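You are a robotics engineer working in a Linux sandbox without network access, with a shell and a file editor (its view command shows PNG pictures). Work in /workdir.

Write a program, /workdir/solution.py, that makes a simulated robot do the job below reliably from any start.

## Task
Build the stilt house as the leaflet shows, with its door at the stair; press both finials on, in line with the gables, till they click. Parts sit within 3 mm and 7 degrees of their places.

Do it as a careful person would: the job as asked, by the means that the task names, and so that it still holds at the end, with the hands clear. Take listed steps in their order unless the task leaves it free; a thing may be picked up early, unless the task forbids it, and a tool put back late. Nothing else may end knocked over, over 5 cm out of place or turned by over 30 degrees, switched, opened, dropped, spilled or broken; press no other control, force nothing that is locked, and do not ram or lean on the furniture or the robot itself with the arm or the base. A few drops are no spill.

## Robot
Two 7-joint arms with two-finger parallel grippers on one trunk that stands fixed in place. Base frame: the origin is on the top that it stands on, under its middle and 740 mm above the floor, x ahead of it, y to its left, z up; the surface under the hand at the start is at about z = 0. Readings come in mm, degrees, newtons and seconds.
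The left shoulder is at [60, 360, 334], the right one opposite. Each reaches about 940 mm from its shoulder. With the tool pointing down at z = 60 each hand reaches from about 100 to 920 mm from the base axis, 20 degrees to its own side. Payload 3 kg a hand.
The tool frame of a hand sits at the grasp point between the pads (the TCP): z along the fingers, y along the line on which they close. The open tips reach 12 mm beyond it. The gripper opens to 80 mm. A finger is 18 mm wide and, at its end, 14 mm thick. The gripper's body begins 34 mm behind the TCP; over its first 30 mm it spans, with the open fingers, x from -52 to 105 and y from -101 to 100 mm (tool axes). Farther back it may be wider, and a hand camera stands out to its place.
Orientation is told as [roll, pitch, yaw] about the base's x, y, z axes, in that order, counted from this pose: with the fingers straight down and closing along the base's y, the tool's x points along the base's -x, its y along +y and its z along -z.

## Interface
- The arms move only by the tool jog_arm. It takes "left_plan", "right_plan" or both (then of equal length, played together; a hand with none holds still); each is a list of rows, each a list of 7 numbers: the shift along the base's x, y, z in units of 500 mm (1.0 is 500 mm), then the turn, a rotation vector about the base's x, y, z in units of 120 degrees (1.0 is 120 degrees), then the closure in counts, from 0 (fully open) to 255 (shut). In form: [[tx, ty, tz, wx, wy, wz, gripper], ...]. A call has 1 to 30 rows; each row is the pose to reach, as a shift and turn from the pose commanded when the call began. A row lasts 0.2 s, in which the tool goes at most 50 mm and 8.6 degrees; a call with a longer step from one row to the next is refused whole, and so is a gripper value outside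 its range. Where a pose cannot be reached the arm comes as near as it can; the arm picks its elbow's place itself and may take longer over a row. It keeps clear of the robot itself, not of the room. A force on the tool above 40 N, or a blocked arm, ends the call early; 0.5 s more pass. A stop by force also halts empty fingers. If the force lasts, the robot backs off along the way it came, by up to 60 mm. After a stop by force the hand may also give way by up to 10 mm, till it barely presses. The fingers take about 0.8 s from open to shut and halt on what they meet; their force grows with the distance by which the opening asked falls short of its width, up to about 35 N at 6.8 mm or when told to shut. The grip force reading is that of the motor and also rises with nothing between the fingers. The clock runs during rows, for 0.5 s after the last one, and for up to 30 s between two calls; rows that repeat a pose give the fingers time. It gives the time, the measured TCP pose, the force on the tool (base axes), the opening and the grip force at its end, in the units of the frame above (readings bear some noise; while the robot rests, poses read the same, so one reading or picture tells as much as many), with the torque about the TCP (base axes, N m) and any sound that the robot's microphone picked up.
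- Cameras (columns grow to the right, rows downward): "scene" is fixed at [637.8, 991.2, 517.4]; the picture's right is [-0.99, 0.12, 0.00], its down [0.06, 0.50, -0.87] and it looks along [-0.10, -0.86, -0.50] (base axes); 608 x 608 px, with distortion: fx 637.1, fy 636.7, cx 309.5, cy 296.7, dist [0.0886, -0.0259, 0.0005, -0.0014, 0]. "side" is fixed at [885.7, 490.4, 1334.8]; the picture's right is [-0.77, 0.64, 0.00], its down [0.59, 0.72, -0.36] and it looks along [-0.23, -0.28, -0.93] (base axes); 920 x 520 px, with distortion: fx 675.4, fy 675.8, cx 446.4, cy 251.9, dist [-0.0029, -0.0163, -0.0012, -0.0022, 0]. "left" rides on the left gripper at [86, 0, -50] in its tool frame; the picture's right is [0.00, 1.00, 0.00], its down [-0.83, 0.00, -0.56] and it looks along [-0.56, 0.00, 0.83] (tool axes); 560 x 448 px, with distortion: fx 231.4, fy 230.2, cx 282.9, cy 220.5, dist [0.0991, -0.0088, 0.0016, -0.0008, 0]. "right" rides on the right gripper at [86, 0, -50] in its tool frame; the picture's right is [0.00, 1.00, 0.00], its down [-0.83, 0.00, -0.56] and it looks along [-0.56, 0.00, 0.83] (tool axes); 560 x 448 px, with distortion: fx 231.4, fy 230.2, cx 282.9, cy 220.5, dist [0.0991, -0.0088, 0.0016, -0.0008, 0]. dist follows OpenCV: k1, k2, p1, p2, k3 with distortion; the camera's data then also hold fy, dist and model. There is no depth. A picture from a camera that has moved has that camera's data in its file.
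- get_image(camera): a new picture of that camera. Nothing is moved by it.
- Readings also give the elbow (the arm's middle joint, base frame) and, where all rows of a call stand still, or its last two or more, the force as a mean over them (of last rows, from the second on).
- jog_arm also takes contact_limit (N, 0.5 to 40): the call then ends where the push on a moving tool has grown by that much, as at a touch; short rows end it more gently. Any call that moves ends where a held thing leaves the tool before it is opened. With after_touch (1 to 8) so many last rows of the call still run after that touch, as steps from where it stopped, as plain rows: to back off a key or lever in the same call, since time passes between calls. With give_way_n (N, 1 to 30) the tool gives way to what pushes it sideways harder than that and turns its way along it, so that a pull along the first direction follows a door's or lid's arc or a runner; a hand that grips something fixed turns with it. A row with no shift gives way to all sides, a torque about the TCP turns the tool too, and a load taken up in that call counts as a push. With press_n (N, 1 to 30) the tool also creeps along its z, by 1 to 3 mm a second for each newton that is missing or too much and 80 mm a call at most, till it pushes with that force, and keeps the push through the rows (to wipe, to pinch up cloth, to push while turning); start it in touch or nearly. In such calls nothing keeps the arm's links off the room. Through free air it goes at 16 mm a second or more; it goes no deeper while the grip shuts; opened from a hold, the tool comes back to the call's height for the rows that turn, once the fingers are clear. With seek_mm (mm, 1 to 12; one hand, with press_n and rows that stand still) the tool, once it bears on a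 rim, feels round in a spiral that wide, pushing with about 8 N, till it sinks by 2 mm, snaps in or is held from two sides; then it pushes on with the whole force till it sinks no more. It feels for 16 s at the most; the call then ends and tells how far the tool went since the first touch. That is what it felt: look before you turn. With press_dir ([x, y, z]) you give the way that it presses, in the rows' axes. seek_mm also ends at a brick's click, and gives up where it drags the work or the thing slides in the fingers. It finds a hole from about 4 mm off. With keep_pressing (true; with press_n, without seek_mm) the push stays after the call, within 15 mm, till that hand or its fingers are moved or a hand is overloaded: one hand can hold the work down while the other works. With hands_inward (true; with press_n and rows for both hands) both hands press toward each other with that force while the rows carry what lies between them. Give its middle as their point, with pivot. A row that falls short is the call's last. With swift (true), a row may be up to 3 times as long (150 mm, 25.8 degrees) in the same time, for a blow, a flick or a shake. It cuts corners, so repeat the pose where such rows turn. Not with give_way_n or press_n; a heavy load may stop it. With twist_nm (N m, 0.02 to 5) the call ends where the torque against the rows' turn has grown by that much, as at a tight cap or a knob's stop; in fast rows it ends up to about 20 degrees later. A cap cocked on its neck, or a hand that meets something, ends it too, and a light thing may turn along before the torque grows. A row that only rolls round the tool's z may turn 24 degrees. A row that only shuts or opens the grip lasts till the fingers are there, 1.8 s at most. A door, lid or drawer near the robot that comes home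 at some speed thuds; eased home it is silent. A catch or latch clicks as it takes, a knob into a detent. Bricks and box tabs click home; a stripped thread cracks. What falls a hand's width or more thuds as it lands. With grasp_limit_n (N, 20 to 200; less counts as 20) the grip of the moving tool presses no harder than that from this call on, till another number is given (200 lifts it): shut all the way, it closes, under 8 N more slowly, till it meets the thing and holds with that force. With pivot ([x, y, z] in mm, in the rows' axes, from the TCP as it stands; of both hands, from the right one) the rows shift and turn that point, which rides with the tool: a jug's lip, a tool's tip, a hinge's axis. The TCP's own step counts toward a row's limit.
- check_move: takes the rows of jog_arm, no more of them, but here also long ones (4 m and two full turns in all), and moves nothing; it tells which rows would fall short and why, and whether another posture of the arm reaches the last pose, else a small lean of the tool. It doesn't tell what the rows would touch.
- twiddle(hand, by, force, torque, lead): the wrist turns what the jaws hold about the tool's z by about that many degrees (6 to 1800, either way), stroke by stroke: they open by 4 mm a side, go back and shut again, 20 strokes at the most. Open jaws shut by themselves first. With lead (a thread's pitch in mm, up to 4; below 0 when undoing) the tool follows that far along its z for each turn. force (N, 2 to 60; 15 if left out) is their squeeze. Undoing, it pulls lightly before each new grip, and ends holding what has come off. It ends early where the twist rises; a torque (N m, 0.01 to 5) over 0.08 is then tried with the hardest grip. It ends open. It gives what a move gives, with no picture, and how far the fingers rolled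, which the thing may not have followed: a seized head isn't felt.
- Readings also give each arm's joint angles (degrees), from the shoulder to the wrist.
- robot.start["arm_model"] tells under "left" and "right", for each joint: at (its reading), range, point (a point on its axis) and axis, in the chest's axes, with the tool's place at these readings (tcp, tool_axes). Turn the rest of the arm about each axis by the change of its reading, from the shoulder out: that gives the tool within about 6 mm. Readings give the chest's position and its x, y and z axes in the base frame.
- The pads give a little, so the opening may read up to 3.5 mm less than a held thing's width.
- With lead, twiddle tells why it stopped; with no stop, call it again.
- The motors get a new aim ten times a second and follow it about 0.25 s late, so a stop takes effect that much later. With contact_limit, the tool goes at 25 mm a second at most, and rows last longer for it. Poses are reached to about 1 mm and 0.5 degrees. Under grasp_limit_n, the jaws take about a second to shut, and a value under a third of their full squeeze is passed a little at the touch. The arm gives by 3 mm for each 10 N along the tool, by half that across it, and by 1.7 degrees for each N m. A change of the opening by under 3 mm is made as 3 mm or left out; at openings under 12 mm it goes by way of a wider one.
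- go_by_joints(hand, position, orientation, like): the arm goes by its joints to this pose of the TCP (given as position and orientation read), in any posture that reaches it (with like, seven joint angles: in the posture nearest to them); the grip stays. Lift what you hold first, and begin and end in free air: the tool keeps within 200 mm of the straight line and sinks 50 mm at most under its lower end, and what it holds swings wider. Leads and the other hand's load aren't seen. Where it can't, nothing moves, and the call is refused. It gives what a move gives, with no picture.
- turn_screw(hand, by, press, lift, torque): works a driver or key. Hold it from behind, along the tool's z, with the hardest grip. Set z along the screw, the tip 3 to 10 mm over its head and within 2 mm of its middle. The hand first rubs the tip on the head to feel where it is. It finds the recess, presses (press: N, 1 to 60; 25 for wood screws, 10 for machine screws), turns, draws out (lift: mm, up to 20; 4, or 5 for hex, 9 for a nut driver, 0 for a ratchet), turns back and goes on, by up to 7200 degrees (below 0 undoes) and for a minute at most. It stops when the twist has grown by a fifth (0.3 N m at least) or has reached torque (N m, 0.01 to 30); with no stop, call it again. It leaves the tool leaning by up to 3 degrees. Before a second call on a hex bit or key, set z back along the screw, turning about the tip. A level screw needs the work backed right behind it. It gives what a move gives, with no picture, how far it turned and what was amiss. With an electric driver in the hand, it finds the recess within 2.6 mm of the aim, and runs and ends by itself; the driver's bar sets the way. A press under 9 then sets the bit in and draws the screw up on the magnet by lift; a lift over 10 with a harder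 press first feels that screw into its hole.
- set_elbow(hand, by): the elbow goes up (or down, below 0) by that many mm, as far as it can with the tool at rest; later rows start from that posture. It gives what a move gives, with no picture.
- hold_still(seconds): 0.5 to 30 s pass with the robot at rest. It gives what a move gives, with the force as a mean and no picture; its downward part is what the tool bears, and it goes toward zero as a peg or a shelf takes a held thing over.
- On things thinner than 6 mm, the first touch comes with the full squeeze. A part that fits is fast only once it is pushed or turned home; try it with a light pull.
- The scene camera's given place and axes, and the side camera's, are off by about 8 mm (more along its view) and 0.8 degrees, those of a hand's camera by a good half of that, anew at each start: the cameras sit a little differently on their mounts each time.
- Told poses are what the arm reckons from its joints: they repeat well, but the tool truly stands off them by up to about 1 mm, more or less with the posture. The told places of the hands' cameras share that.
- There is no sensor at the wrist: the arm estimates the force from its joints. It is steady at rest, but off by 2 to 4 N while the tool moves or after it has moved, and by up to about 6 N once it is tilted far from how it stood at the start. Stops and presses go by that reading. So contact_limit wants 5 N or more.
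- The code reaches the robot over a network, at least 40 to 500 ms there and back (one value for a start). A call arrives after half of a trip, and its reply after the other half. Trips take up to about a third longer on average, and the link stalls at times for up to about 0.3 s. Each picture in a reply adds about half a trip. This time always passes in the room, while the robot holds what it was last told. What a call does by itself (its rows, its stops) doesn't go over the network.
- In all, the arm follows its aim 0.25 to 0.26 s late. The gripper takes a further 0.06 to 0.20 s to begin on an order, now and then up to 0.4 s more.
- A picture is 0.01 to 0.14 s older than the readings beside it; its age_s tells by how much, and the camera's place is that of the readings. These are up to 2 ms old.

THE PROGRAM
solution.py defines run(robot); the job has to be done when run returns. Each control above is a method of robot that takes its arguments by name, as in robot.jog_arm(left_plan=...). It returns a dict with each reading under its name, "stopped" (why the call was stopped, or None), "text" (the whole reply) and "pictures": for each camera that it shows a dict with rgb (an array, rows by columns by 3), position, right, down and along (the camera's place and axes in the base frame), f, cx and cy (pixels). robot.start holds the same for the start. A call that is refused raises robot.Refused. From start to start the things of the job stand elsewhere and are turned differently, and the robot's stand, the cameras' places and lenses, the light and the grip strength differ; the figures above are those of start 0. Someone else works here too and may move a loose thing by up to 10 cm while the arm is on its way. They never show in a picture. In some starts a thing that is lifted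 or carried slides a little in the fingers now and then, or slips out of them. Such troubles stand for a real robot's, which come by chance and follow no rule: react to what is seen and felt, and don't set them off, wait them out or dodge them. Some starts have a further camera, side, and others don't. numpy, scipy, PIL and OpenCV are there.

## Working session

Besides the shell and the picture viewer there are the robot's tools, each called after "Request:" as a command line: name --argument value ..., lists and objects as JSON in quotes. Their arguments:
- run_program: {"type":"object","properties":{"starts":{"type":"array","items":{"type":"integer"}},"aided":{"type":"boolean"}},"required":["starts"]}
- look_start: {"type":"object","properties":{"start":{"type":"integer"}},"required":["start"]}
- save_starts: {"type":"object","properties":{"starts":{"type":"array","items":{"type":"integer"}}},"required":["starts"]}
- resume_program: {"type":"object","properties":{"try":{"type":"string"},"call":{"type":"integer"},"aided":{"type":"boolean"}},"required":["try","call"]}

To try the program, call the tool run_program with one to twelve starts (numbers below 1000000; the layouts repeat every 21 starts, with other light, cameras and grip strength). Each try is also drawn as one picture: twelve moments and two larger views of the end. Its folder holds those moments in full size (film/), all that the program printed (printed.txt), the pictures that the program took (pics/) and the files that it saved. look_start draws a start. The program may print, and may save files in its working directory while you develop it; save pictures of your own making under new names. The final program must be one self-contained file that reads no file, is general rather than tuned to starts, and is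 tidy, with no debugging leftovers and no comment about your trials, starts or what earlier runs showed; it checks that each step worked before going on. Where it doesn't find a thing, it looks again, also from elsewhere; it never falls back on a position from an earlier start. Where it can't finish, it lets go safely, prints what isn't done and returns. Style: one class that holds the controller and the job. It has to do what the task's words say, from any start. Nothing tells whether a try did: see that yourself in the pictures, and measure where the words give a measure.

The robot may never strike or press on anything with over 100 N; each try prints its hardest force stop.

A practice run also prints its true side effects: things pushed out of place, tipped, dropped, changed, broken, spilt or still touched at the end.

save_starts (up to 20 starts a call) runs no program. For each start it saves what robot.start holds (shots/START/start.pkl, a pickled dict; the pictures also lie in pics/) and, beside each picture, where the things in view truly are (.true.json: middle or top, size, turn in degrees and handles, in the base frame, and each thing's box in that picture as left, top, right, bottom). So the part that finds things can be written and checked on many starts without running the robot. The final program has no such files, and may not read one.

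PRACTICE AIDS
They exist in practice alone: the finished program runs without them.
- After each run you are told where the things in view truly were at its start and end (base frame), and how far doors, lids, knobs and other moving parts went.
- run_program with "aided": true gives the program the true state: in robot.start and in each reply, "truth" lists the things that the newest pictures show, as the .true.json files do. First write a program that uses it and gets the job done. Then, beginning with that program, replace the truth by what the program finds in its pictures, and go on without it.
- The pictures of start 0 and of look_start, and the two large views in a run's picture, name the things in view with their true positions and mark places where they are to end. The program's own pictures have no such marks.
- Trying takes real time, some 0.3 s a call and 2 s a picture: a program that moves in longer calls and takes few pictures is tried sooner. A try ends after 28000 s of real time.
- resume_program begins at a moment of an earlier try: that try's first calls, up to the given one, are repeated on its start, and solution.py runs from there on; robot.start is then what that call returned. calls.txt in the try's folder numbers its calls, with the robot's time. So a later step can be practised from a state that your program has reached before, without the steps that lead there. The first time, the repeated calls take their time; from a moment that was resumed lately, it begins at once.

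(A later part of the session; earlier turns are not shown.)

```bash
cd /workdir/dev; grep -l "no plan" ../runs/034_*/log.txt; for s in 9 2; do ls ../runs/034_start$s/cp_*|tail -20|tr '\n' ' '; done; cat fake.py | head -70; cat ff.sh corpus.sh
```

```text
../runs/034_start3/log.txt
../runs/034_start8/log.txt
../runs/034_start9/log.txt
../runs/034_start9/cp_116.pkl ../runs/034_start9/cp_157.pkl ../runs/034_start9/cp_181.pkl ../runs/034_start9/cp_205.pkl ../runs/034_start9/cp_227.pkl ../runs/034_start9/cp_239.pkl ../runs/034_start9/cp_46.pkl ../runs/034_start9/cp_70.pkl ../runs/034_start2/cp_115.pkl ../runs/034_start2/cp_139.pkl ../runs/034_start2/cp_164.pkl ../runs/034_start2/cp_202.pkl ../runs/034_start2/cp_334.pkl ../runs/034_start2/cp_48.pkl ../runs/034_start2/cp_72.pkl """kinematic stand-in: plans the whole job on a saved layout without pictures"""
import sys; sys.path.insert(0,'/workdir/dev'); sys.path.insert(0,'/tmp')
from off import *
from scipy.spatial import ConvexHull
from scipy.spatial.transform import Rotation
import json,traceback
def layout(s):
    th={}
    for f in sum([glob.glob(f'/workdir/shots/{k}/pics/*.true.json') for k in (s+21,s)],[]):
        for t in json.load(open(f))['things']:
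            key=[k for k in th if k[0]==t['name'] and norm(np.subtract(k[1],t['centre']))<10]
            th[key[0] if key else (t['name'],tuple(t['centre']))]=t
    b=B(NS(Refused=KeyError,start=pickle.load(open(f'/workdir/shots/{s}/start.pkl','rb')))); b.things=[true_thing(b,t) for t in th.values()]
    for h,a in b.arms.items(): b.make_view(a,b.robot.start['pictures'][h])
    P=np.vstack([b.carry(t.pose,t.shape.corners)[:,:2] for t in b.things]); b.table=P.min(0),P.max(0)
    for r in b.RACKS: b.add_rack(r)
    if not any(t.kind=='leaflet' for t in b.things): b.things.append(b.make_thing('leaflet',b.pose(*({10:((230,62,0),(0,0,4))}.get(s) or ((225,50,0),(0,0,0))))))
    b.board=b.of_kind('board')[0]
    return b
def faked(b,log):
    b.rowcount=0
    def jog(arm,poses,**k):
        b.rowcount+=len(poses)+3
        st=b.follow(arm,poses)
        if st is None: log.append(f'!reach {arm.name}'); return False
        if poses: arm.tool,arm.joints=poses[-1],st[-1].joints
        arm.opening=80*(1-arm.closure/255) if arm.closure<255 else arm.width if arm.load else b.width
        if arm.load: arm.load.pose=arm.tool@arm.grasp
        g=b.gap_between(arm,b.other(arm))
        if g<5 and not b.passing: log.append(f'!arms {g:.0f}')
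        if k.get('press_n',0)>3: b.clicked=True
        return True
    b.jog=jog
    def cp(arm,j): arm.joints=j; b.rowcount+=13; b.resets+=1; return True
    b.change_posture=cp; b.resets=0
    park=b.park; b.parks=0
    def pk(arm,*o): b.parks+=1; return park(arm,*o)
    b.park=pk
    def look(arm): arm.view=b.changed(b.imagined_view(arm,b.other(arm)),tool=arm.tool); return arm.view
    b.look=look; b.fit=lambda *a,**k:None; b.merit=lambda *a,**k:0.9; b.search_about=lambda *a,**k:0.9; b.take_stock=lambda:None
    grip=b.grip; close=b.close_on
    def co(arm,t,g,poses): b.width=g.width; return close(arm,t,g,poses)
    b.close_on=co; ho=b.hand_over
    def h(plan): log.append(f'PASS {plan.first.arm.name[0]} w{plan.first.grasp.width}>{plan.second.grasp.width} leans {b.lean(plan.giving.near.tool,(0,0,-1)):.0f}/{b.lean(plan.taking.near.tool,(0,0,-1)):.0f}'); b.passing=True; ho(plan); b.passing=False
    b.hand_over=h; b.passing=False
    def seek(t): log.append('SEEK'); t.pose=t.last; return []
    b.seek=seek; miss=b.miss
    def m(t): t.last=t.pose; miss(t)
    b.miss=m; b.check_things=lambda *a:None
    def g(t,p):
        grip(t,p); a,c=p.pick.low,p.place.low
        log.append(f"{t.kind[:4]} {p.arm.name[0]} {b.lean(a.tool,(0,0,-1)):.0f}/{b.lean(c.tool,(0,0,-1)):.0f} c{p.cost:.0f}"+''.join(f' g{x:.0f}' for x in [min(b.hand_gap(e.tool,e.opening,b.standing(t)) for e in(a,c))] if x<8))
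    b.grip=g
    lower=b.lower
    def l(arm,goal,entry):
        if len(b.free_spots(arm.load))>=0: log[-1]+=' v%d/%d'%tuple(b.visible_edges(a.view,arm.load,b.things)[3].sum() for a in(arm,b.other(arm)))
        return lower(arm,goal,entry)
    b.lower=l
    pd=b.put_down
    def p(plan): pd(plan); log[-1]+=f' ASIDE'
    b.put_down=p
if __name__=='__main__':
    for s in map(int,sys.argv[1:]):
        b=layout(s); log=[]; faked(b,log); t0=time.time()
        try: b.build(); b.clear_hands()
        except Exception as e: log.append('FAIL '+(str(e) if isinstance(e,RuntimeError) else traceback.format_exc()))
        print(s,f'{time.time()-t0:.0f}s {b.rowcount*.2:.0f}s r{b.resets} p{b.parks}','; '.join(l for l in log if not (l[:6] in('stil r','gabl r','floo l','roof l','wind r','door r') and ' g' not in l and '/0 ' not in l[-6:]+' ' and 'ASIDE' not in l)),flush=True)
#!/bin/bash
cd /workdir/dev; export OMP_NUM_THREADS=1 OPENBLAS_NUM_THREADS=1
echo ${@:-$(seq 0 20)} | tr ' ' '\n' | timeout 560 xargs -P2 -n1 python fake.py 2>&1 | sort -n
#!/bin/bash
# corpus.sh "kinds" first last out
cd /workdir/dev; export OMP_NUM_THREADS=1 OPENBLAS_NUM_THREADS=1 KINDS="$1"
seq $2 $3 | xargs -P2 -n1 timeout 400 python fake2.py > $4 2>&1
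```

```bash
cd /workdir/dev; python - <<'E'
from ed import *
sub('p7',"self.without_rest(arm, [each","self.paced(arm, [each")
method('p7','without_rest','''
    def paced(self, arm, poses):
        """Poses a row apart that lead a tool through these. A part is carried at a gentle pace."""
        poses = list(itertools.dropwhile(lambda pose: np.allclose(pose, arm.tool, atol=0.01), poses))
        step = self.CARRYING_SHIFT if arm.load else self.ROW_SHIFT
        return [pose for ends in zip([arm.tool] + poses, poses) for pose in self.line(*ends, step)]
''')
sub('p0',"    ROW_SHIFT, ROW_TURN = 45.0, 8.0","    ROW_SHIFT, CARRYING_SHIFT, ROW_TURN = 45.0, 16.0, 8.0")
E
./build.sh dev ""; grep -n "without_rest" ../src/* *.py; time ./ff.sh | cut -c1-230
```

```text
0 33s 576s r21 p5 door r 0/0 c31 g8 v142/429; jar l 20/20 c32 g7 v164/65; stai l 50/50 c129 g4 v200/70; fini l 40/50 c93 v169/77; fini l 0/0 c2; fini l 20/20 c32 v240/44 ASIDE; fini l 20/70 c97 v212/82; fini l 0/0 c3
1 32s 620s r30 p7 door r 0/0 c23 g8 v142/427; gabl l 0/0 c18 v115/215; jar l 20/20 c31 v211/96; stai l 40/40 c140 g5 v186/97; fini l 40/50 c92 v172/80; fini l 0/0 c0; fini l 40/50 c93 v169/81; fini l 0/0 c1
2 24s 517s r19 p2 door r 0/0 c31 g8 v142/426; jar l 20/20 c37 g7 v151/33; stai l 30/30 c81 g4 v270/58; fini l 40/50 c92 v171/85; fini l 0/0 c2; fini l 40/50 c91 v171/83; fini l 0/0 c5
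3 30s 582s r27 p6 wind l 0/0 c31 g6 v141/357; door l 0/0 c21 g8 v141/386; gabl l 0/0 c11 v115/255; gabl l 0/0 c11 v115/210; jar l 20/20 c34 v211/48; stai l 40/40 c131 g4 v169/113; fini l 20/70 c99 v211/36; fini l 0/0 c0; fini l 40
4 32s 581s r28 p3 wind l 10/10 c33 v120/395; door l 0/0 c27 g8 v141/441; gabl l 0/0 c20 v115/182; gabl l 0/0 c20 v115/206; jar l 40/40 c76 g7 v156/35; stai l 40/40 c107 g4 v168/92; fini l 20/70 c110 g6 v209/92; fini l 0/0 c2; fini
5 29s 549s r23 p3 door r 0/0 c21 g8 v141/443; jar l 20/20 c34 g7 v164/79; stai l 30/30 c83 g4 v269/118; fini l 40/50 c94 v169/80; fini l 0/0 c1; fini l 40/50 c92 v172/79; fini l 0/0 c0
6 27s 528s r23 p3 door r 0/0 c29 g8 v142/442; jar l 20/20 c62 g4 v211/46; stai l 30/30 c81 g4 v269/59; fini l 40/50 c93 v169/77; fini l 0/0 c2; fini l 30/60 c103 g6 v177/82; fini l 0/0 c5
7 35s 624s r27 p8 wind l 10/10 c35 v120/414; door r 0/0 c25 g8 v145/431; gabl l 0/0 c19 v115/210; jar l 20/20 c35 v211/62; stai l 30/30 c80 g4 v269/119; fini l 20/70 c97 v211/75; fini l 0/0 c1; fini l 20/70 c95 v211/87; fini l 0/0
8 36s 602s r27 p5 door r 0/0 c28 g8 v141/438; gabl l 0/0 c19 v115/221; jar l 20/20 c33 g7 v164/61; stai l 30/30 c79 g4 v269/59; fini l 40/50 c90 v169/79; fini l 0/0 c1; fini l 40/40 c129 v200/33 ASIDE; fini l 40/50 c94 g8 v169/58;
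9 31s 569s r22 p7 door r 0/0 c25 g8 v141/389; gabl l 0/0 c18 v115/202; jar l 20/20 c36 g7 v164/81; stai l 30/30 c82 g4 v269/124; fini l 40/50 c93 g8 v169/78; fini l 0/0 c1; fini l 40/50 c91 v172/77; fini l 0/0 c0
10 45s 698s r30 p7 wind l 10/10 c33 v120/409; door r 0/0 c26 g8 v104/385; jar l 20/20 c46 g8 v211/68; stai l 0/0 c1 v355/0 ASIDE; stai l 40/40 c107 g4 v169/95; fini l 10/10 c14 v249/52 ASIDE; fini l 20/70 c110 g6 v210/83; fini l 0
11 36s 607s r23 p3 wind l 10/10 c33 v120/380; door r 0/0 c26 g8 v145/388; jar l 20/20 c33 g7 v164/72; stai l 10/10 c21 g8 v341/52 ASIDE; stai l 40/40 c107 g4 v169/101; fini l 20/70 c112 g5 v209/34; fini l 0/0 c5; fini l 40/50 c93 
12 36s 631s r29 p6 door r 0/0 c28 g8 v140/392; gabl l 0/0 c18 v115/215; jar l 20/20 c31 v211/105; stai l 40/40 c108 g4 v169/87; fini l 40/50 c91 v172/76; fini l 0/0 c0; fini l 10/10 c14 v249/48 ASIDE; fini l 20/70 c96 v212/0; fini
13 41s 597s r24 p5 door r 0/0 c26 g8 v142/430; gabl l 0/0 c18 v115/213; jar l 20/20 c34 v211/55; stai l 40/40 c103 g4 v168/115; fini l 40/50 c93 v169/80; fini l 0/0 c1; fini l 40/40 c155 g4 v200/47 ASIDE; fini l 40/50 c91 v172/78;
14 27s 571s r23 p4 wind l 10/10 c33 v121/352; door l 0/0 c26 g8 v141/433; jar l 20/20 c48 g8 v211/56; stai l 40/40 c118 g4 v186/79; fini l 20/70 c100 g7 v210/62; fini l 0/0 c3; fini l 40/50 c92 v169/85; fini l 0/0 c2
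15 32s 584s r25 p6 wind l 10/10 c35 g8 v120/385; door r 0/0 c24 g8 v141/386; jar l 30/30 c64 v143/72; stai l 40/40 c104 g4 v169/88; fini l 40/50 c91 g8 v169/83; fini l 0/0 c5; fini l 40/50 c92 v169/78; fini l 0/0 c2
16 30s 602s r26 p2 door l 0/0 c27 g8 v141/424; jar l 30/30 c64 g5 v145/61; stai l 50/50 c101 v175/0 ASIDE; stai l 30/30 c83 g4 v268/41; fini l 40/50 c92 v169/77; fini l 0/0 c2; fini l 20/20 c38 g8 v111/46 ASIDE; fini l 40/50 c91 g
17 35s 590s r29 p3 door r 0/0 c29 g8 v104/436; jar l 20/20 c32 g7 v164/36; stai l 10/10 c23 g7 v341/101 ASIDE; stai l 40/40 c116 g5 v242/68; fini l 40/50 c92 v169/78; fini l 0/0 c3; fini l 10/80 c129 g5 v174/94; fini l 0/0 c2
18 43s 621s r23 p5 wind l 10/10 c35 g8 v121/378; door r 0/0 c24 g8 v145/388; jar l 20/20 c35 g7 v164/73; stai l 0/0 c1 v355/0 ASIDE; stai l 40/40 c107 g4 v169/100; fini l 20/70 c115 g5 v182/80; fini l 0/0 c5; fini l 30/30 c51 v228
19 39s 627s r22 p8 wind l 10/10 c26 v120/402; door l 0/0 c19 g8 v141/446; gabl l 0/0 c12 v115/211; gabl l 0/0 c17 v109/254; jar l 20/20 c35 g7 v164/62; stai l 40/40 c107 g4 v168/94; fini l 40/50 c91 g8 v169/81; fini l 0/0 c5; fini
20 30s 588s r24 p7 door r 0/0 c25 g8 v141/425; gabl l 0/0 c19 v115/205; jar l 20/20 c35 v210/54; stai l 40/40 c105 g4 v168/114; fini l 40/50 c92 v169/76; fini l 0/0 c1; fini l 40/50 c91 v172/74; fini l 0/0 c0
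real	6m7.644s
user	11m48.972s
sys	0m1.381s
```

```bash
cd /workdir/dev; cat > t14.py <<'E'
from fake import *
import itertools
from scipy.spatial.distance import cdist
np.set_printoptions(precision=0,suppress=True,linewidth=200)
D={}
for s in range(21):
    b=layout(s); L=[t for t in b.things if t.kind in('board','floor','roof','jar','stair','finial','leaflet','wall rack','stilt rack')]
    P={id(t):b.carry(t.pose,t.shape.cloud.T[::3])[:,:2] for t in L}
    gaps=sorted((round(cdist(P[id(x)],P[id(y)]).min()),x.kind[:4],y.kind[:4]) for x,y in itertools.combinations(L,2) if not('rack' in x.kind and 'rack' in y.kind))
    k=lambda n:b.of_kind(n)[0]
    print(s,'board',k('board').pose[:2,3],'leaf',k('leaflet').pose[:2,3],round(b.twist(np.eye(4),k('leaflet').pose)),'rack',k('wall rack').pose[:2,3],'sh',b.arms['left'].points[0],gaps[:3])
    for t in L: D.setdefault(t.kind,[]).append(b.middle(t)[:2])
for k,v in D.items(): print(k,np.min(v,0),np.max(v,0))
E
python t14.py
```

```text
0 board [557.  97.] leaf [224.  53.] 12 rack [ 530. -110.] sh [ 60. 360. 334.] [(28, 'boar', 'wall'), (32, 'roof', 'fini'), (35, 'floo', 'roof')]
1 board [519.  75.] leaf [225.  50.] 0 rack [ 530. -110.] sh [ 60. 360. 334.] [(27, 'boar', 'wall'), (42, 'jar', 'fini'), (55, 'floo', 'roof')]
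2 board [596.  83.] leaf [225.  50.] 0 rack [ 530. -110.] sh [ 60. 360. 334.] [(32, 'boar', 'wall'), (44, 'stai', 'fini'), (50, 'jar', 'leaf')]
3 board [603. 128.] leaf [225.  50.] 0 rack [530. -60.] sh [ 60. 360. 334.] [(27, 'boar', 'wall'), (43, 'fini', 'leaf'), (47, 'boar', 'floo')]
4 board [577. 110.] leaf [216.   4.] 15 rack [ 530. -110.] sh [ 60. 360. 334.] [(17, 'floo', 'fini'), (27, 'jar', 'fini'), (33, 'floo', 'stai')]
5 board [531.  60.] leaf [198.  64.] 10 rack [ 530. -110.] sh [ 60. 360. 334.] [(13, 'boar', 'wall'), (34, 'roof', 'fini'), (42, 'floo', 'jar')]
6 board [586.  79.] leaf [225.  50.] 0 rack [ 530. -110.] sh [ 60. 360. 334.] [(18, 'boar', 'wall'), (19, 'stai', 'jar'), (43, 'floo', 'fini')]
7 board [494.  94.] leaf [205.  83.] 1 rack [ 530. -110.] sh [ 60. 360. 334.] [(18, 'boar', 'wall'), (32, 'boar', 'roof'), (34, 'floo', 'stai')]
8 board [581. 100.] leaf [200.  84.] 1 rack [ 530. -110.] sh [ 60. 360. 334.] [(20, 'boar', 'wall'), (36, 'floo', 'fini'), (37, 'fini', 'leaf')]
9 board [598.  88.] leaf [220.  77.] -13 rack [ 530. -110.] sh [ 60. 360. 334.] [(21, 'floo', 'stai'), (25, 'floo', 'fini'), (33, 'boar', 'wall')]
10 board [504.  81.] leaf [230.  62.] 4 rack [ 480. -110.] sh [ 60. 360. 334.] [(25, 'roof', 'fini'), (26, 'boar', 'wall'), (32, 'wall', 'leaf')]
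11 board [476.  80.] leaf [260. 173.] 1 rack [ 530. -110.] sh [ 60. 360. 334.] [(19, 'boar', 'leaf'), (27, 'roof', 'leaf'), (29, 'boar', 'wall')]
12 board [561. 109.] leaf [225.  50.] 0 rack [ 530. -110.] sh [ 60. 360. 334.] [(43, 'boar', 'roof'), (43, 'floo', 'roof'), (53, 'boar', 'wall')]
13 board [511.  95.] leaf [237.  69.] 1 rack [ 530. -110.] sh [ 60. 360. 334.] [(24, 'jar', 'fini'), (25, 'floo', 'roof'), (39, 'fini', 'leaf')]
14 board [633.  83.] leaf [231.  73.] 10 rack [ 530. -110.] sh [ 60. 360. 334.] [(31, 'boar', 'fini'), (32, 'boar', 'wall'), (33, 'boar', 'jar')]
15 board [551.  65.] leaf [246.  -2.] -4 rack [ 530. -110.] sh [ 60. 360. 334.] [(11, 'boar', 'wall'), (48, 'floo', 'roof'), (50, 'stai', 'roof')]
16 board [523. 101.] leaf [274. 113.] -1 rack [ 530. -110.] sh [ 60. 360. 334.] [(18, 'floo', 'stai'), (28, 'roof', 'leaf'), (28, 'stai', 'roof')]
17 board [620.  81.] leaf [215.  35.] -2 rack [ 530. -110.] sh [ 60. 360. 334.] [(25, 'boar', 'wall'), (32, 'floo', 'roof'), (51, 'stai', 'roof')]
18 board [486.  65.] leaf [265.  39.] 1 rack [ 530. -110.] sh [ 60. 360. 334.] [(14, 'boar', 'wall'), (28, 'boar', 'leaf'), (30, 'stai', 'roof')]
19 board [452. 136.] leaf [207.  48.] 2 rack [430. -60.] sh [ 60. 360. 334.] [(13, 'leaf', 'wall'), (18, 'leaf', 'stil'), (23, 'floo', 'roof')]
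20 board [557.  94.] leaf [242. 156.] -4 rack [ 530. -110.] sh [ 60. 360. 334.] [(34, 'boar', 'wall'), (36, 'floo', 'roof'), (43, 'boar', 'floo')]
board [452.  60.] [633. 136.]
floor [317. 275.] [684. 576.]
stair [286. 311.] [713. 595.]
jar [167. 144.] [711. 576.]
roof [369. 290.] [630. 564.]
finial [222.  17.] [701. 588.]
leaflet [198.  -2.] [274. 173.]
wall rack [ 430. -110.] [530. -60.]
stilt rack [ 420. -245.] [ 520. -195.]
```

```bash
cd /workdir/dev; cat > fake3.py <<'E'
"""fake3.py seeds: the kinematic stand-in on made-up layouts"""
from fake import *
import os
from scipy.spatial.distance import cdist
np.set_printoptions(precision=0,suppress=True,linewidth=200)
def pool():
    if not os.path.exists('/tmp/pool.pkl'):
        D={}
        for s in range(21):
            b=layout(s)
            for t in b.things: D.setdefault(t.kind,[]).append(b.middle(t)[:2])
        pickle.dump(D,open('/tmp/pool.pkl','wb'))
    return pickle.load(open('/tmp/pool.pkl','rb'))
def made(seed):
    rng=np.random.default_rng(seed); b=layout(seed%21); D=pool(); edge={10:693,19:648}.get(seed%21,745)
    pts=lambda t:b.carry(t.pose,t.shape.cloud.T[::3])[:,:2]
    while True:
        done=[t for t in b.things if 'rack' in t.kind]
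        for kind in('leaflet','board','roof','floor','stair','jar','finial'):
            for t in b.of_kind(kind):
                for _ in range(300):
                    p=D[kind][rng.integers(len(D[kind]))]+rng.normal(size=2)*(10 if kind=='leaflet' else 20 if kind=='board' else 35)
                    t.pose=b.pose((*p,0),(0,0,rng.uniform(-13,15))) if kind=='leaflet' else b.spun(rng.uniform(0,360))@t.pose
                    if kind!='leaflet': t.pose=b.moved(t.pose,(*(p-b.middle(t)[:2]),0))
                    P=pts(t)
                    if P[:,0].max()<edge-10 and (kind=='leaflet' or (norm(P-(35,360),axis=1).min()>190 and P[:,1].max()<650)) and all(cdist(P,pts(o)).min()>(11 if 'rack' in o.kind else 18) and not b.covered(o.shape.planes,b.carry(inv(o.pose),b.on_plane(P,2.))).any() for o in done): done.append(t); break
        if len(done)==len([t for t in b.things if t.kind not in('stilt','gable','window wall','door wall')]): break
    P=np.vstack([b.carry(t.pose,t.shape.corners)[:,:2] for t in b.things]); b.table=P.min(0),P.max(0)
    return b
if __name__=='__main__':
    for s in map(int,sys.argv[1:]):
        b=made(s); log=[]; faked(b,log); t0=time.time(); r='ok'
        import io,contextlib; out=io.StringIO()
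        try:
            with contextlib.redirect_stdout(out): b.build(); b.clear_hands()
        except Exception as e: r='FAIL '+(str(e) if isinstance(e,RuntimeError) else traceback.format_exc())
        print(s,r,f'{time.time()-t0:.0f}s',' '.join(l[:4]+'.A' for l in log if 'ASIDE' in l),*[l[:30] for l in log if l[0] in'!P'],out.getvalue().replace('Trying again: ','').replace('\n',' ')[:150],flush=True)
E
export OMP_NUM_THREADS=1 OPENBLAS_NUM_THREADS=1; python fake3.py 0; (seq 1 160 | xargs -P2 -n1 timeout 600 python fake3.py > /tmp/f3.txt 2>&1 &) 
```

```text
0 ok 37s  
```

```bash
cd /workdir/src; cat p5_views.py p6_search.py
```

```text
    # ------------------------------------------------------------------ pictures

    def look(self, arm):
        return self.make_view(arm, self.robot.get_image(camera=arm.name)["pictures"][arm.name])

    def make_view(self, arm, picture):
        told = self.pose(picture["position"])
        axes = [picture[name] for name in ("right", "down", "along")]
        told[:3, :3] = Rotation.from_matrix(np.transpose(axes)).as_matrix()
        self.note_camera(arm, told)
        arm.view = Record(arm=arm, told=told, tool=arm.tool, offset=np.eye(4), play=0.0, maps=None,
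                          image=cv2.GaussianBlur(picture["rgb"].astype(np.float32), (0, 0), 0.5),
                          focus=np.array([picture["f"], picture["fy"]]), lens=picture["dist"],
                          centre=np.array([picture["cx"], picture["cy"]]),
                          **self.shades(arm, self.other(arm)))
        return arm.view

    def shades(self, arm, other):
        """The robot's own parts that may hide things from an arm's camera."""
        balls = [self.link_balls(arm)[:7], self.link_balls(other), self.feet]
        hands = [(arm.tool, self.box_planes(self.hand_boxes(arm.opening)[:7])),
                 (other.tool, self.box_planes(self.hand_boxes(other.opening)))]
        return {"balls": np.vstack(balls), "hands": hands}

    def imagined_view(self, arm, other):
        """The view, without its picture, that an arm would have with both arms standing so."""
        return self.changed(arm.view, told=arm.tool @ inv(arm.view.tool) @ arm.view.told,
                            offset=np.eye(4), **self.shades(arm, other))

    def note_camera(self, arm, camera):
        """Takes the tool's pose from that of its camera, which is told more exactly."""
        arm.sightings.append((arm.told, camera))
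        system = [np.hstack([tool[:3, :3], np.eye(3)]) for tool, _ in arm.sightings[:10]]
        gaps = [seen[:3, 3] - tool[:3, 3] for tool, seen in arm.sightings[:10]]
        system += [np.diag([0.02] * 3 + [0.5] * 3)]
        gaps += [0.02 * self.CAMERA_PLACE, np.zeros(3)]
        mount = np.linalg.lstsq(np.vstack(system), np.concatenate(gaps), rcond=None)[0][:3]
        arm.bias = camera[:3, 3] - self.carry(arm.told, mount)
        arm.tool = self.moved(arm.told, arm.bias)

    @staticmethod
    def box_planes(boxes):
        normals = np.vstack([np.eye(3), -np.eye(3)])
        return [np.column_stack([normals, np.concatenate([-high, low])]) for low, high in boxes]

    @staticmethod
    def camera(view):
        return view.told @ view.arm.eye @ view.offset

    @staticmethod
    def project(view, points):
        """Pixels of points in a camera's own frame; far outside for those out of its sight."""
        depth = np.maximum(points[..., 2], 1e-3)
        x, y = points[..., 0] / depth, points[..., 1] / depth
        square = np.minimum(x * x + y * y, 3)
        k1, k2, p1, p2, k3, fx, fy, cx, cy = np.r_[view.lens, view.focus, view.centre].tolist()
        stretch = 1 + square * (k1 + square * (k2 + square * k3)) + 2 * (p2 * x + p1 * y)
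        columns = np.where(square < 3, (x * stretch + p2 * square) * fx + cx, -1e4)
        return np.stack([columns, (y * stretch + p1 * square) * fy + cy], axis=-1)

    @staticmethod
    def in_picture(view, pixels, rim=4):
        height, width = view.image.shape[:2]
        x, y = pixels[..., 0], pixels[..., 1]
        return (x > rim) & (y > rim) & (x < width - 1 - rim) & (y < height - 1 - rim)

    @staticmethod
    def ball_entry(balls, origin, ends):
        """The share of each way from the origin at which it first enters one of the balls."""
        ways, middles = ends - origin, balls[:, :3] - origin
        squares, along = (ways * ways) @ np.ones(3), middles @ ways.T
        room = along ** 2 - np.outer(norm(middles, axis=1) ** 2 - balls[:, 3] ** 2, squares)
        entry = (along - np.sqrt(np.maximum(room, 0))) / squares
        return np.where((room > 0) & (entry > 0), entry, np.inf).min(axis=0)

    def solid_entry(self, pose, solids, origin, ends):
        """The share of each way from the origin at which it first enters one of the solids."""
        ways, origin = ((ends - origin) @ pose[:3, :3]).T, self.carry(inv(pose), origin)
        first = np.full(len(ends), np.inf)
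        for planes in solids:
            rates = planes[:, :3] @ ways + 1e-9
            shares = -(planes[:, :3] @ origin + planes[:, 3] + 0.15)[:, None] / rates
            entry = np.where(rates < 0, shares, -np.inf).max(axis=0)
            hit = (entry > 0) & (entry < np.where(rates > 0, shares, np.inf).min(axis=0))
            first = np.where(hit, np.minimum(first, entry), first)
        return first

    def sight(self, view, points, things):
        """The share of each line of sight to these points that is free; over 1 where all is."""
        origin = self.camera(view)[:3, 3]
        free = self.ball_entry(view.balls, origin, points)
        for pose, solids in view.hands:
            free = np.minimum(free, self.solid_entry(pose, solids, origin, points))
        return np.minimum(free, self.free_share(origin, points, things))

    def free_share(self, origin, points, things):
        """The share of each way from the origin to a point at which it first enters a thing."""
        free = np.full(len(points), np.inf)
        for thing in things:
            ball = np.append(self.middle(thing), thing.shape.radius)
            near = self.ball_entry(ball[None], origin, points) < 1
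            near |= norm(ball[:3] - origin) < ball[3]
            if near.any():
                entry = self.solid_entry(thing.pose, thing.shape.planes, origin, points[near])
                free[near] = np.minimum(free[near], entry)
        return free

    def middle(self, thing):
        return self.carry(thing.pose, thing.shape.middle)

    def travelled(self, thing, start):
        """How far any corner of a thing is from where it was at an earlier pose."""
        return norm(self.carry(thing.pose, thing.shape.corners) - self.carry(start, thing.shape.corners), axis=1).max()

    def lowest(self, thing):
        return self.carry(thing.pose, thing.shape.corners)[:, 2].min()

    # ------------------------------------------------------------------ laying shapes over edges

    @staticmethod
    def facing(points, normals, origins):
        """About the cosine between each normal and the way from its point to each origin."""
        distances = norm(origins - points.mean(axis=0), axis=-1, keepdims=True)
        return (origins @ normals.T - (points * normals).sum(axis=1)) / distances

    def shown(self, edges, origins):
        """Which edges show from these places: outlines, sharp creases and painted lines."""
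        first, second = (self.facing(edges[:, :3], edges[:, k:k + 3], origins) for k in (6, 9))
        bend = (edges[:, 6:9] * edges[:, 9:]).sum(axis=1)
        marked = (bend < 0.8) | (bend > 0.9999)
        return ((first > 0) != (second > 0)) | (marked & (np.minimum(first, second) > 0.1))

    def visible_edges(self, view, thing, others):
        """Edge points of a thing in the camera's frame, with pixels, normals and weights."""
        seen, edges = inv(self.camera(view)) @ thing.pose, thing.shape.edges
        edges = edges[self.shown(edges, inv(seen)[:3, 3])]
        edges = edges[self.in_picture(view, self.project(view, self.carry(seen, edges[:, :3])))]
        edges = edges[self.sight(view, self.carry(thing.pose, edges[:, :3]), others) > 1]
        points = self.carry(seen, edges[:, :3])
        pixels = self.project(view, points)
        along = self.project(view, points + 0.1 * edges[:, 3:6] @ seen[:3, :3].T) - pixels
        weights = np.minimum(norm(along, axis=1) * 10 * thing.shape.step / 2, 1)
        return points, pixels, self.unit(along)[:, ::-1] * (-1, 1), weights

    @staticmethod
    def nearest_edge(view, pixels, normals, reach):
        """How far along each normal the picture's nearest good edge lies, and its strength."""
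        steps = np.arange(-reach - 1, reach + 1.01, 0.5)
        profile = 0
        for aside in (-1, 0, 1):
            places = pixels + aside * normals[:, ::-1] * (1, -1)
            places = (places[:, None] + normals[:, None] * steps[:, None]).astype(np.float32)
            profile = profile + cv2.remap(view.image, places, None, cv2.INTER_CUBIC,
                                          borderMode=cv2.BORDER_REPLICATE) / 3
        slope = norm(profile[:, 2:] - profile[:, :-2], axis=2)
        before, here, after, steps = slope[:, :-2], slope[:, 1:-1], slope[:, 2:], steps[2:-2]
        merit = here * ((here >= after) & (here > before)) * np.exp(-1.4 * (steps / reach) ** 2)
        best = np.arange(len(merit)), merit.argmax(axis=1)
        curve = np.minimum((before - 2 * here + after)[best], -1e-6)
        found = merit[best] > 0
        return (steps[best[1]] + 0.25 * (before - after)[best] / curve) * found, here[best] * found

    def edge_equations(self, view, thing, pivot, others, reach):
        """How edge pixels move with a thing and with the camera, how far they should, how surely."""
        points, pixels, normals, weights = self.visible_edges(view, thing, others)
        if len(points) < 5:
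            return None
        gaps, strengths = self.nearest_edge(view, pixels, normals, reach)
        weights *= np.clip((strengths - 3) / 15, 0, 1) / (1 + (gaps / (0.3 * reach)) ** 2) ** 2
        rates = np.column_stack([((self.project(view, points + 0.01 * axis) - pixels)
                                  * normals).sum(axis=1) * 100 for axis in np.eye(3)])
        camera = self.camera(view)
        outer = rates @ camera[:3, :3].T
        levers = self.carry(camera, points) - pivot
        return (np.hstack([outer, np.radians(np.cross(levers, outer))]),
                -np.hstack([rates, np.radians(np.cross(points, rates))]),
                gaps, weights / (0.4 + 0.15 * reach) ** 2)

    def fit(self, views, groups, reaches=(4, 3, 2, 1.5, 1.5), eyes=()):
        """Moves groups of things until their edges lie on those of the pictures.

        Each group comes with its spread, by which it may well be off. Each view may move by about
        its play, and the cameras of the arms in eyes may move on their mounts.
        """
        things = [thing for group, _ in groups for thing in group]
        others = things + self.without(self.things, things)
        spreads = [spread for _, spread in groups] + [self.spread((6, 6, 12), 1.5)] * len(eyes)
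        spreads += [self.spread(view.play, view.play / 6) for view in views]
        starts = [[thing.pose for thing in group] for group, _ in groups]
        mounts = [arm.eye for arm in eyes]
        values = np.array([np.zeros(6)] * (len(groups) + len(eyes))
                          + [np.linalg.pinv(spread) @ np.r_[self.difference(np.eye(4), view.offset)]
                             for view, spread in zip(views, spreads[-len(views):])])
        for reach in reaches:
            system, pull = np.eye(values.size), -values.ravel()
            for slot, view in enumerate(views, len(groups) + len(eyes)):
                slots = [slot] + [k for k, arm in enumerate(eyes, len(groups)) if arm is view.arm]
                for index, (group, _) in enumerate(groups):
                    for by_group, by_camera, gaps, weights in filter(None, (
                            self.edge_equations(view, thing, group[0].pose[:3, 3], others, reach)
                            for thing in group)):
                        rows = np.hstack([by_group @ spreads[index]]
                                         + [by_camera @ spreads[k] for k in slots])
                        columns = np.concatenate([6 * k + np.arange(6) for k in [index] + slots])
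                        system[np.ix_(columns, columns)] += rows.T @ (rows * weights[:, None])
                        pull[columns] += rows.T @ (weights * gaps)
            values += np.linalg.solve(system, pull).reshape(-1, 6)
            changes = iter(np.split(spread @ value, 2) for spread, value in zip(spreads, values))
            for (group, _), poses in zip(groups, starts):
                motion = self.moved(poses[0], *next(changes)) @ inv(poses[0])
                for thing, pose in zip(group, poses):
                    thing.pose = motion @ pose
            for arm, mount in zip(eyes, mounts):
                arm.eye = mount @ self.pose(*next(changes))
            for view in views:
                view.offset = self.pose(*next(changes))

    @staticmethod
    def spread(shifts, turns, axes=np.eye(4)):
        """Likely shifts and turns along and about a pose's axes, as the columns of a matrix."""
        sizes = np.concatenate([np.broadcast_to(shifts, 3), np.broadcast_to(turns, 3)])
        return np.kron(np.eye(2), axes[:3, :3]) * sizes

    @staticmethod
    def without(things, left_out):
        return [thing for thing in things if not any(thing is each for each in left_out)]

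    @staticmethod
    def changed(record, **changes):
        """A copy of a record with some fields changed, for trying things out."""
        return Record(**{**vars(record), **changes})

    def make_thing(self, kind, pose):
        return Record(kind=kind, shape=self.shapes[kind], pose=pose, seat=None, astray=False)

    # ------------------------------------------------------------------ finding things

    def balance_white(self, view):
        """Takes the colour that the table has in a camera as its white."""
        grid = np.mgrid[250:700:12, -400:650:12, 0:1].reshape(3, -1).T.astype(float)
        pixels = self.project(view, self.carry(inv(self.camera(view)), grid))
        x, y = pixels[self.in_picture(view, pixels)].astype(int).T
        colours = view.image[y, x] + 1
        view.arm.white = np.median(colours / colours[:, 1:2], axis=0).astype(np.float32)

    def maps(self, view):
        """Where a picture has each colour, and edges in eight directions; coarse and fine."""
        if view.maps is None:
            if view.arm.white is None:
                self.balance_white(view)
            hue, saturation, value = cv2.split(
                cv2.cvtColor(view.image / view.arm.white, cv2.COLOR_RGB2HSV))
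            hue, brightness = (hue + 60) % 360 - 60, value / np.percentile(value, 80)
            tints = [(low <= hue) & (hue <= high) & (pale <= saturation) & (saturation <= deep)
                     & (brightness <= most) for low, high, pale, deep, most in self.TINTS.values()]
            green_light = uniform_filter(np.float32(tints[self.COLOURS.index("green")]), 71) > 0.08
            tints[self.COLOURS.index("grey")] |= green_light & (saturation < 0.24)
            smooth = cv2.GaussianBlur(view.image, (0, 0), 0.7) * 150 / np.median(value)
            down, right = np.gradient(smooth, axis=(0, 1))
            slopes = np.array([norm(right * np.sin(angle) - down * np.cos(angle), axis=2)
                               for angle in np.arange(8, dtype=np.float32) * np.pi / 8])
            edges = np.clip((slopes - 0.7 * np.roll(slopes, 4, axis=0) - 2) / 7, 0, 1)
            view.tints, view.relief = np.array(tints), edges.max(axis=0) > 0.5
            tints = np.array(tints, np.float32)
            view.maps = [(np.uint8(255 * uniform_filter(tints, (1, size, size)).clip(0, 1)),
                          np.uint8(255 * uniform_filter(maximum_filter(edges, (1, size - 2, size - 2)),
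                                                        (1, size, size)).clip(0, 1)))
                         for size in (7, 3)]
        return view.maps

    def rays(self, view, pixels):
        """The directions of pixels in the base frame, one unit deep."""
        flat = (pixels - view.centre) / view.focus
        flat = cv2.undistortPoints(flat[:, None], np.eye(3), view.lens)[:, 0]
        return np.column_stack([flat, np.ones(len(flat))]) @ self.camera(view)[:3, :3].T

    def depths(self, view, things):
        """A coarse map of the depth at which the robot or a known thing is seen."""
        height, width = view.image.shape[:2]
        grid = np.mgrid[:height:self.DEPTH_GRID, :width:self.DEPTH_GRID] + self.DEPTH_GRID / 2
        ends = self.camera(view)[:3, 3] + 2000 * self.rays(view, grid.reshape(2, -1).T[:, ::-1])
        return 2000 * self.sight(view, ends, things).reshape(grid.shape[1:])

    def guesses(self, shape, rests, view, count):
        """Poses that bring some spot of a shape onto some unexplained pixel of its colour."""
        self.maps(view)
        colour = self.COLOURS.index(shape.colour)
        alike = [thing for thing in self.things if shape.colour == "grey"
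                 or colour in thing.shape.colours or thing.kind in ("leaflet", "roof", "gable")]
        free = ~maximum_filter(np.isfinite(self.depths(view, alike)), 3)
        cue = view.tints[colour] & (view.relief if shape.colour == "grey" else True)
        y, x = np.nonzero(cue)
        pixels = np.column_stack([x, y])[free[y // self.DEPTH_GRID, x // self.DEPTH_GRID]]
        if len(pixels) < 5:
            return np.zeros((0, 4, 4))
        rays = self.rays(view, self.random.choice(pixels, count).astype(float))
        poses = self.pose(turn=np.outer(self.random.uniform(0, 360, count), (0, 0, 1)))
        poses = poses @ self.random.choice(rests, count)
        spots = self.random.choice(shape.skin[shape.colours == colour, :3], count)
        spots = np.einsum("nij,nj->ni", poses[:, :3, :3], spots) + poses[:, :3, 3]
        origin = self.camera(view)[:3, 3]
        lengths = (spots[:, 2] - origin[2]) / rays[:, 2]
        poses[:, :3, 3] += origin + rays * lengths[:, None] - spots
        return poses[lengths > 0]

    def sample(self, view, depths, seen, points):
        """Pixel columns and rows of a shape's points at many poses, and which of them are in sight."""
        points = (seen[:, :3, :3] @ points.T + seen[:, :3, 3:]).transpose(0, 2, 1)
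        pixels = self.project(view, points)
        inside = self.in_picture(view, pixels)
        x, y = (np.round(pixels[..., k] * inside).astype(int) for k in (0, 1))
        inside &= depths[y // self.DEPTH_GRID, x // self.DEPTH_GRID] > points[..., 2] - 4
        return x, y, inside, points

    def scores(self, shape, poses, views, depths, level):
        """How well the colours and the edges of the pictures suit a shape at each of many poses."""
        skin, colours = np.float32(shape.skin[:60 + 60 * level]), shape.colours[:60 + 60 * level]
        edges = np.float32(shape.edges[:100 + 250 * level])
        groups = (colours[:, None] == np.unique(colours)).astype(float)
        tint, tinted, edge, edged = 0, 0, 0, 0
        for view, depth in zip(views, depths):
            tint_map, edge_map = self.maps(view)[level]
            seen = np.float32(inv(self.camera(view)) @ poses)
            origins = inv(seen)[:, :3, 3]
            x, y, inside, _ = self.sample(view, depth, seen, skin[:, :3])
            inside &= self.facing(skin[:, :3], skin[:, 3:], origins) > 0.2
            tint += (tint_map[colours, y, x] * inside) @ groups / 255
            tinted += inside @ groups
            x, y, inside, points = self.sample(view, depth, seen, edges[:, :3])
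            inside &= self.shown(edges, origins)
            along = seen[:, :3, :3] @ edges[:, 3:6].T
            right, down = (along[:, k] * points[..., 2] - along[:, 2] * points[..., k] for k in (0, 1))
            direction = np.round(np.arctan2(down, right) * 8 / np.pi).astype(int)
            edge += (edge_map[direction % 8, y, x] * inside).sum(axis=1) / 255
            edged += inside.sum(axis=1)
        return (tint / (tinted + 2)).mean(axis=1) ** (1 / (1 + level)) * edge / (edged + 0.08 * len(edges))

    def alike(self, shape, pose, poses):
        """Which of the poses are about the same as the first."""
        shifts = norm((poses - pose)[:, :3] @ np.append(shape.middle, 1), axis=1)
        return (shifts < 4 + 0.08 * shape.radius) & (norm((poses - pose)[:, :3, :3], axis=(1, 2)) < 0.7)

    def best_poses(self, shape, poses, scores, count):
        best, scores = [], scores.copy()
        while len(best) < count and scores.max() > 0:
            best.append(poses[scores.argmax()])
            scores[self.alike(shape, best[-1], poses)] = 0
        return np.array(best).reshape(-1, 4, 4)

    def narrow_down(self, shape, poses, views, things, spread, brood=40):
        """The few best of many poses, after trying others about them within a shrinking spread."""
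        depths = [self.depths(view, things) for view in views]
        for level, count, scale in ((0, 30, 1), (0, 20, 0.6), (0, 12, 0.35), (1, 8, 0.17), (1, 4, 0)):
            if len(poses):
                scores = np.concatenate([self.scores(shape, part, views, depths, level)
                                         for part in np.array_split(poses, len(poses) // 500 + 1)])
                poses = self.best_poses(shape, poses, scores, count)
            if len(poses) and scale:
                middles = np.repeat(poses @ self.pose(shape.middle), brood, axis=0)
                poses = np.vstack([poses, self.scattered(middles, spread * scale) @ self.pose(-shape.middle)])
        return poses

    def scattered(self, poses, spread):
        changes = self.random.normal(size=(len(poses), 6)) @ spread.T
        return self.moved(poses, changes[:, :3], changes[:, 3:])

    def merit(self, thing, views):
        """How well a thing's edges and colours show where it is taken to be, from 0 to 1."""
        others = [thing] + self.without(self.things, [thing])
        shape, hits, total, matches, counts = thing.shape, 0, 10, 0, 0
        skin, colours = shape.skin[:200], shape.colours[:200]
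        groups = (colours[:, None] == np.unique(colours)).astype(float)
        for view in views:
            _, pixels, normals, weights = self.visible_edges(view, thing, others)
            if len(pixels) < 5:
                continue
            gaps, strengths = self.nearest_edge(view, pixels, normals, 2)
            hits += weights @ (np.clip((strengths - 3) / 6, 0, 1) * np.exp(-(gaps / 0.9) ** 2))
            total += weights.sum()
            points = self.carry(thing.pose, skin[:, :3])
            pixels = self.project(view, self.carry(inv(self.camera(view)), points))
            origin = (inv(thing.pose) @ self.camera(view))[:3, 3]
            inside = self.in_picture(view, pixels) & (self.sight(view, points, others) > 1)
            inside &= self.facing(skin[:, :3], skin[:, 3:], origin) > 0.3
            x, y = np.round(pixels * inside[:, None]).astype(int).T
            self.maps(view)
            matches += (view.tints[colours, y, x] & inside) @ groups
            counts += inside @ groups
        return hits / total * np.sqrt(np.mean((matches + 0.5) / (counts + 1)))

    def on_level(self, shift, turn):
        """The spread of a thing that lies on a level top."""
        return self.spread((shift, shift, 0.4), (0.1, 0.1, turn))

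    @staticmethod
    def on_table(places):
        return (places[:, 0] > 80) & (places[:, 0] < 900) & (abs(places[:, 1] - 150) < 620)

    def may_lie(self, thing):
        """Whether a thing would rest on something without reaching into anything."""
        others, shape = self.without(self.things, [thing]), thing.shape
        points = self.carry(thing.pose, shape.skin[:200, :3] - 2 * shape.skin[:200, 3:])
        lowest = self.lowest(thing)
        if lowest < -4 or any(self.covered(each.shape.planes, self.carry(inv(each.pose), points)).mean() > 0.22
                              for each in others):
            return False
        below = self.carry(self.raised(thing.pose, -6), shape.cloud.T)
        return lowest < 17 or any(self.covered(each.shape.planes, self.carry(inv(each.pose), below)).any()
                                  for each in others)

    def may_hold(self, thing):
        """Whether a part, if a hand has it, lies between the pads and does not reach into the hand."""
        if not (arm := self.holder(thing)):
            return True
        boxes = self.hand_boxes(arm.width)
        return (self.box_gap(boxes[:2], arm.tool, [thing]) < 3
                and self.box_gap(boxes[4:] + ((3,), (-3,)), arm.tool, [thing]) > 0)

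    def find(self, kind, views, rests, near=None, level=True):
        """The best thing of a kind that the views show and that is not known yet, with its merit.

        It lies in one of the rests, exactly so if level; near is a place and a distance from it.
        """
        shape, best, best_merit = self.shapes[kind], None, 0
        poses = np.vstack([self.guesses(shape, rests, view, 2500 if level else 7000) for view in views])
        places = poses[:, :3] @ np.append(shape.middle, 1)
        poses = poses[self.on_table(places) & (not near or norm(places[:, :2] - near[0][:2], axis=1) < near[1])]
        turn = min(20, 500 / shape.radius)
        spread = self.spread((7, 7, 0), (0, 0, turn)) if level else self.spread(6, 1.3 * turn)
        for pose in self.narrow_down(shape, poses, views, self.things, spread, 40 if level else 120):
            thing = self.make_thing(kind, pose)
            self.fit(views, [([thing], self.on_level(3, 6) if level else self.spread(3, 6))], (3, 2, 2, 1.5))
            merit = self.merit(thing, views) if self.may_lie(thing) else 0
            if merit > best_merit:
                best, best_merit = thing, merit
        return best, best_merit

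    def shrunk(self, view, thing):
        """A fixed copy of a view with fewer pixels, if a thing is so near that it shows very large."""
        scale = min(1, norm(self.camera(view)[:3, 3] - self.middle(thing)) / 170)
        return self.changed(view, image=cv2.resize(view.image, None, fx=scale, fy=scale, interpolation=cv2.INTER_AREA),
                            focus=view.focus * scale, centre=(view.centre + 0.5) * scale - 0.5,
                            maps=view.maps if scale == 1 else None, play=0)

    def search_about(self, thing, views, pivot, spread, slack, count=900):
        """Moves a thing to where the views show it best, and tells its merit there.

        It is sought within a spread about a pivot's pose, and then fitted within the slack.
        """
        start, tried, views = thing.pose, [], [self.shrunk(view, thing) for view in views]
        poses = self.scattered(np.repeat(pivot[None], count, axis=0), spread) @ inv(pivot) @ start
        others = self.without(self.things, [thing])
        found = self.narrow_down(thing.shape, poses, views, others, spread * 9 / np.sqrt(count))
        for bonus, pose in zip((1.2, 1, 1, 1), (start, *found)):
            thing.pose = pose
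            self.fit([self.changed(view) for view in views], [([thing], slack)])
            merit = self.merit(thing, views) if self.may_hold(thing) else 0
            tried.append((bonus * merit, merit, thing.pose))
        _, merit, thing.pose = max(tried, key=lambda each: each[0])
        return merit
```

```bash
cd /workdir; grep -H "is not where it was\|not felt where" runs/0*/log.txt | sed 's/runs\///; s/\/log.txt:Trying again: the / /' | cut -c1-70 | tr '\n' ';'; echo; cat /tmp/f3.txt | cut -c1-150
```

```text
020_start10 finial is not where it was.;020_start6 board is not where it was.;021_start69 finial is not felt where it was seen.;021_start75 finial is not where it was.;021_start82 stair is not where it was.;021_start82 finial is not where it was.;024_start100 stair is not felt where it was seen.;024_start100 finial is not where it was.;024_start66 floor is not where it was.;027_start104 stair is not where it was.;027_start105 door wall is not where it was.;027_start105 door wall is not where it was.;027_start105 door wall is not where it was.;027_start115 finial is not where it was.;029_start24 gable is not felt where it was seen.;029_start24 gable is not felt where it was seen.;029_start24 gable is not felt where it was seen.;029_start24 gable is not felt where it was seen.;029_start24 gable is not felt where it was seen.;029_start24/log.txt:Not done, since the gable is not felt where it was;029_start28 stilt is not where it was.;029_start30 door wall is not where it was.;029_start30 gable is not felt where it was seen.;029_start30 gable is not felt where it was seen.;029_start30 gable is not felt where it was seen.;029_start30 gable is not felt where it was seen.;029_start30 gable is not felt where it was seen.;029_start30 gable is not felt where it was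 seen.;029_start30/log.txt:Not done, since the gable is not where it was. Not;029_start31 gable is not felt where it was seen.;029_start31 gable is not felt where it was seen.;029_start31 gable is not felt where it was seen.;029_start31 gable is not felt where it was seen.;029_start31 finial is not where it was.;032_start129 stair is not where it was.;032_start131 stair is not where it was.;032_start132 floor is not where it was.;032_start133 gable is not where it was.;033_start140 floor is not where it was.;033_start147 stair is not where it was.;033_start149 floor is not where it was.;
1 ok 34s  
2 ok 36s  
```

```bash
cd /workdir; grep -B8 -A8 "board is not where" runs/020_start6/log.txt | cut -c1-150; echo; grep -B4 -A8 "gable is not where" runs/032_start133/log.txt | cut -c1-150; for r in 032_start129 032_start131 032_start132 033_start140 033_start147 033_start149; do grep -B2 -A9 "is not where" runs/$r/log.txt | grep "MISS\|best place" | head -3| cut -c1-120; done
```

```text
 press 6 F [1.5 2.  2.5] [ 1.6 -2.9 -8.9] 16.0 False
  SEEK [ 1.6 -2.9 -8.9] clock: 712.2 | left_position: [589.6, 53.8, 181.9] | left_orientation: [-0.2, -10.9, -167.7] | left_wrist_force: [1.5, 2.0, 2.
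 lower 0.2 F [1.5 2.  2.5] off [ 2.8 -2.3  0.3]
 [365] seat m0.67 [-0.6 -0.7  0.1] [-0.   0.3 -0.4]
== finial 12 @call 365 t=717
 plan left c93 w16 lean 40/50 open 36/32
 [369] confirm m0.81 [ 0.2 -0.7  0. ] [-0.   0.  -0.3]
 [379] MISS board by lose m0.17 at [582.9  79.4   8.6] 
Trying again: the board is not where it was.
  [384] best place board m0.83 views 1 [580.5  79.9   8.6] [0.0, -0.0, 1.0]
  [386] best place board m0.78 views 2 [580.6  79.8   8.8] [0.0, -0.0, 1.0]
  check wind 0.00/0 door 0.00/0 gabl 0.00/0 gabl 0.26/85 stil 0.00/0 stil 0.00/0 stil 0.00/0 stil 0.00/0 roof 0.32/526 floo 0.46/301 jar 0.46/236 stai
 [386] MISS roof by check_things m0.83 at [585.5  56.7 151.8] 
  [392] best place roof m0.86 views 2 [588.   56.9 150.5] [0.0, 0.0, 1.0]
  [396] best place roof m0.83 views 4 [587.9  57.  150.5] [0.0, -0.0, 1.0]
  check
== finial 12 @call 396 t=780

 [308] seat m0.57 [ 0.2  0.4 -0.5] [ 0.1 -0.3  0.5]
== gable 8 @call 308 t=557
 plan left c1 w5 lean 0/0 open 25/21
 [314] MISS gable by lose m0.13 at [389.9 510.   50.5] 
Trying again: the gable is not where it was.
   find level=True 0.17 (array([393., 565.,  58.]), [-0.0, 0.0, 1.0])
   find level=False 0.84 (array([391., 563.,   3.]), [0.0, 1.0, -0.01])
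  [322] best place gable m0.84 views 3 [390.9 562.7   2.9] [0.0, 1.0, -0.01]
  [328] best place gable m0.84 views 5 [390.9 562.6   2.9] [0.0, 1.0, -0.01]
  check fini 0.73/466
== gable 8 @call 328 t=595
 plan left c98 w36 lean 0/0 open 52/52
 [334] confirm m0.79 [-0.2 -0.6  0.2] [ 0.1  0.  -0. ]
 [295] MISS stair by lose m0.10 at [479.4 449.6  28.6] 
  [304] best place stair m0.77 views 3 [402.6 418.9  28.2] [-0.0, -0.0, 1.0]
  [310] best place stair m0.76 views 5 [402.8 419.   28.3] [-0.0, -0.0, 1.0]
 [262] MISS stair by lose m0.12 at [506.1 510.8  28.9] 
  [271] best place stair m0.75 views 3 [567.4 499.1  28.1] [0.0, -0.0, 1.0]
  [276] best place stair m0.67 views 5 [567.5 499.2  28.4] [0.0, 0.0, 1.0]
 [131] MISS floor by lose m0.07 at [686.7 521.   18.1] 
  [140] best place floor m0.88 views 3 [659.4 590.6  17.5] [0.0, 0.0, 1.0]
  [146] best place floor m0.88 views 5 [659.4 590.7  17.7] [-0.0, 0.0, 1.0]
 [155] MISS floor by lose m0.09 at [633.2 426.6  18. ] 
  [163] best place floor m0.81 views 3 [619.4 503.   18.4] [-0.0, -0.0, 1.0]
  [169] best place floor m0.82 views 5 [619.3 503.   18.1] [-0.0, -0.0, 1.0]
 [501] MISS stair by lose m0.05 at [672.8 336.9  28.6] 
  [511] best place stair m0.82 views 3 [694.  410.7  28.4] [0.0, -0.0, 1.0]
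  [517] best place stair m0.77 views 5 [694.  410.7  28.4] [0.0, -0.0, 1.0]
 [150] MISS floor by lose m0.07 at [458.2 568.2  18. ] 
  [157] best place floor m0.89 views 3 [513.6 571.6  18.4] [0.0, -0.0, 1.0]
  [162] best place floor m0.89 views 5 [513.8 571.7  18.3] [0.0, 0.0, 1.0]
```

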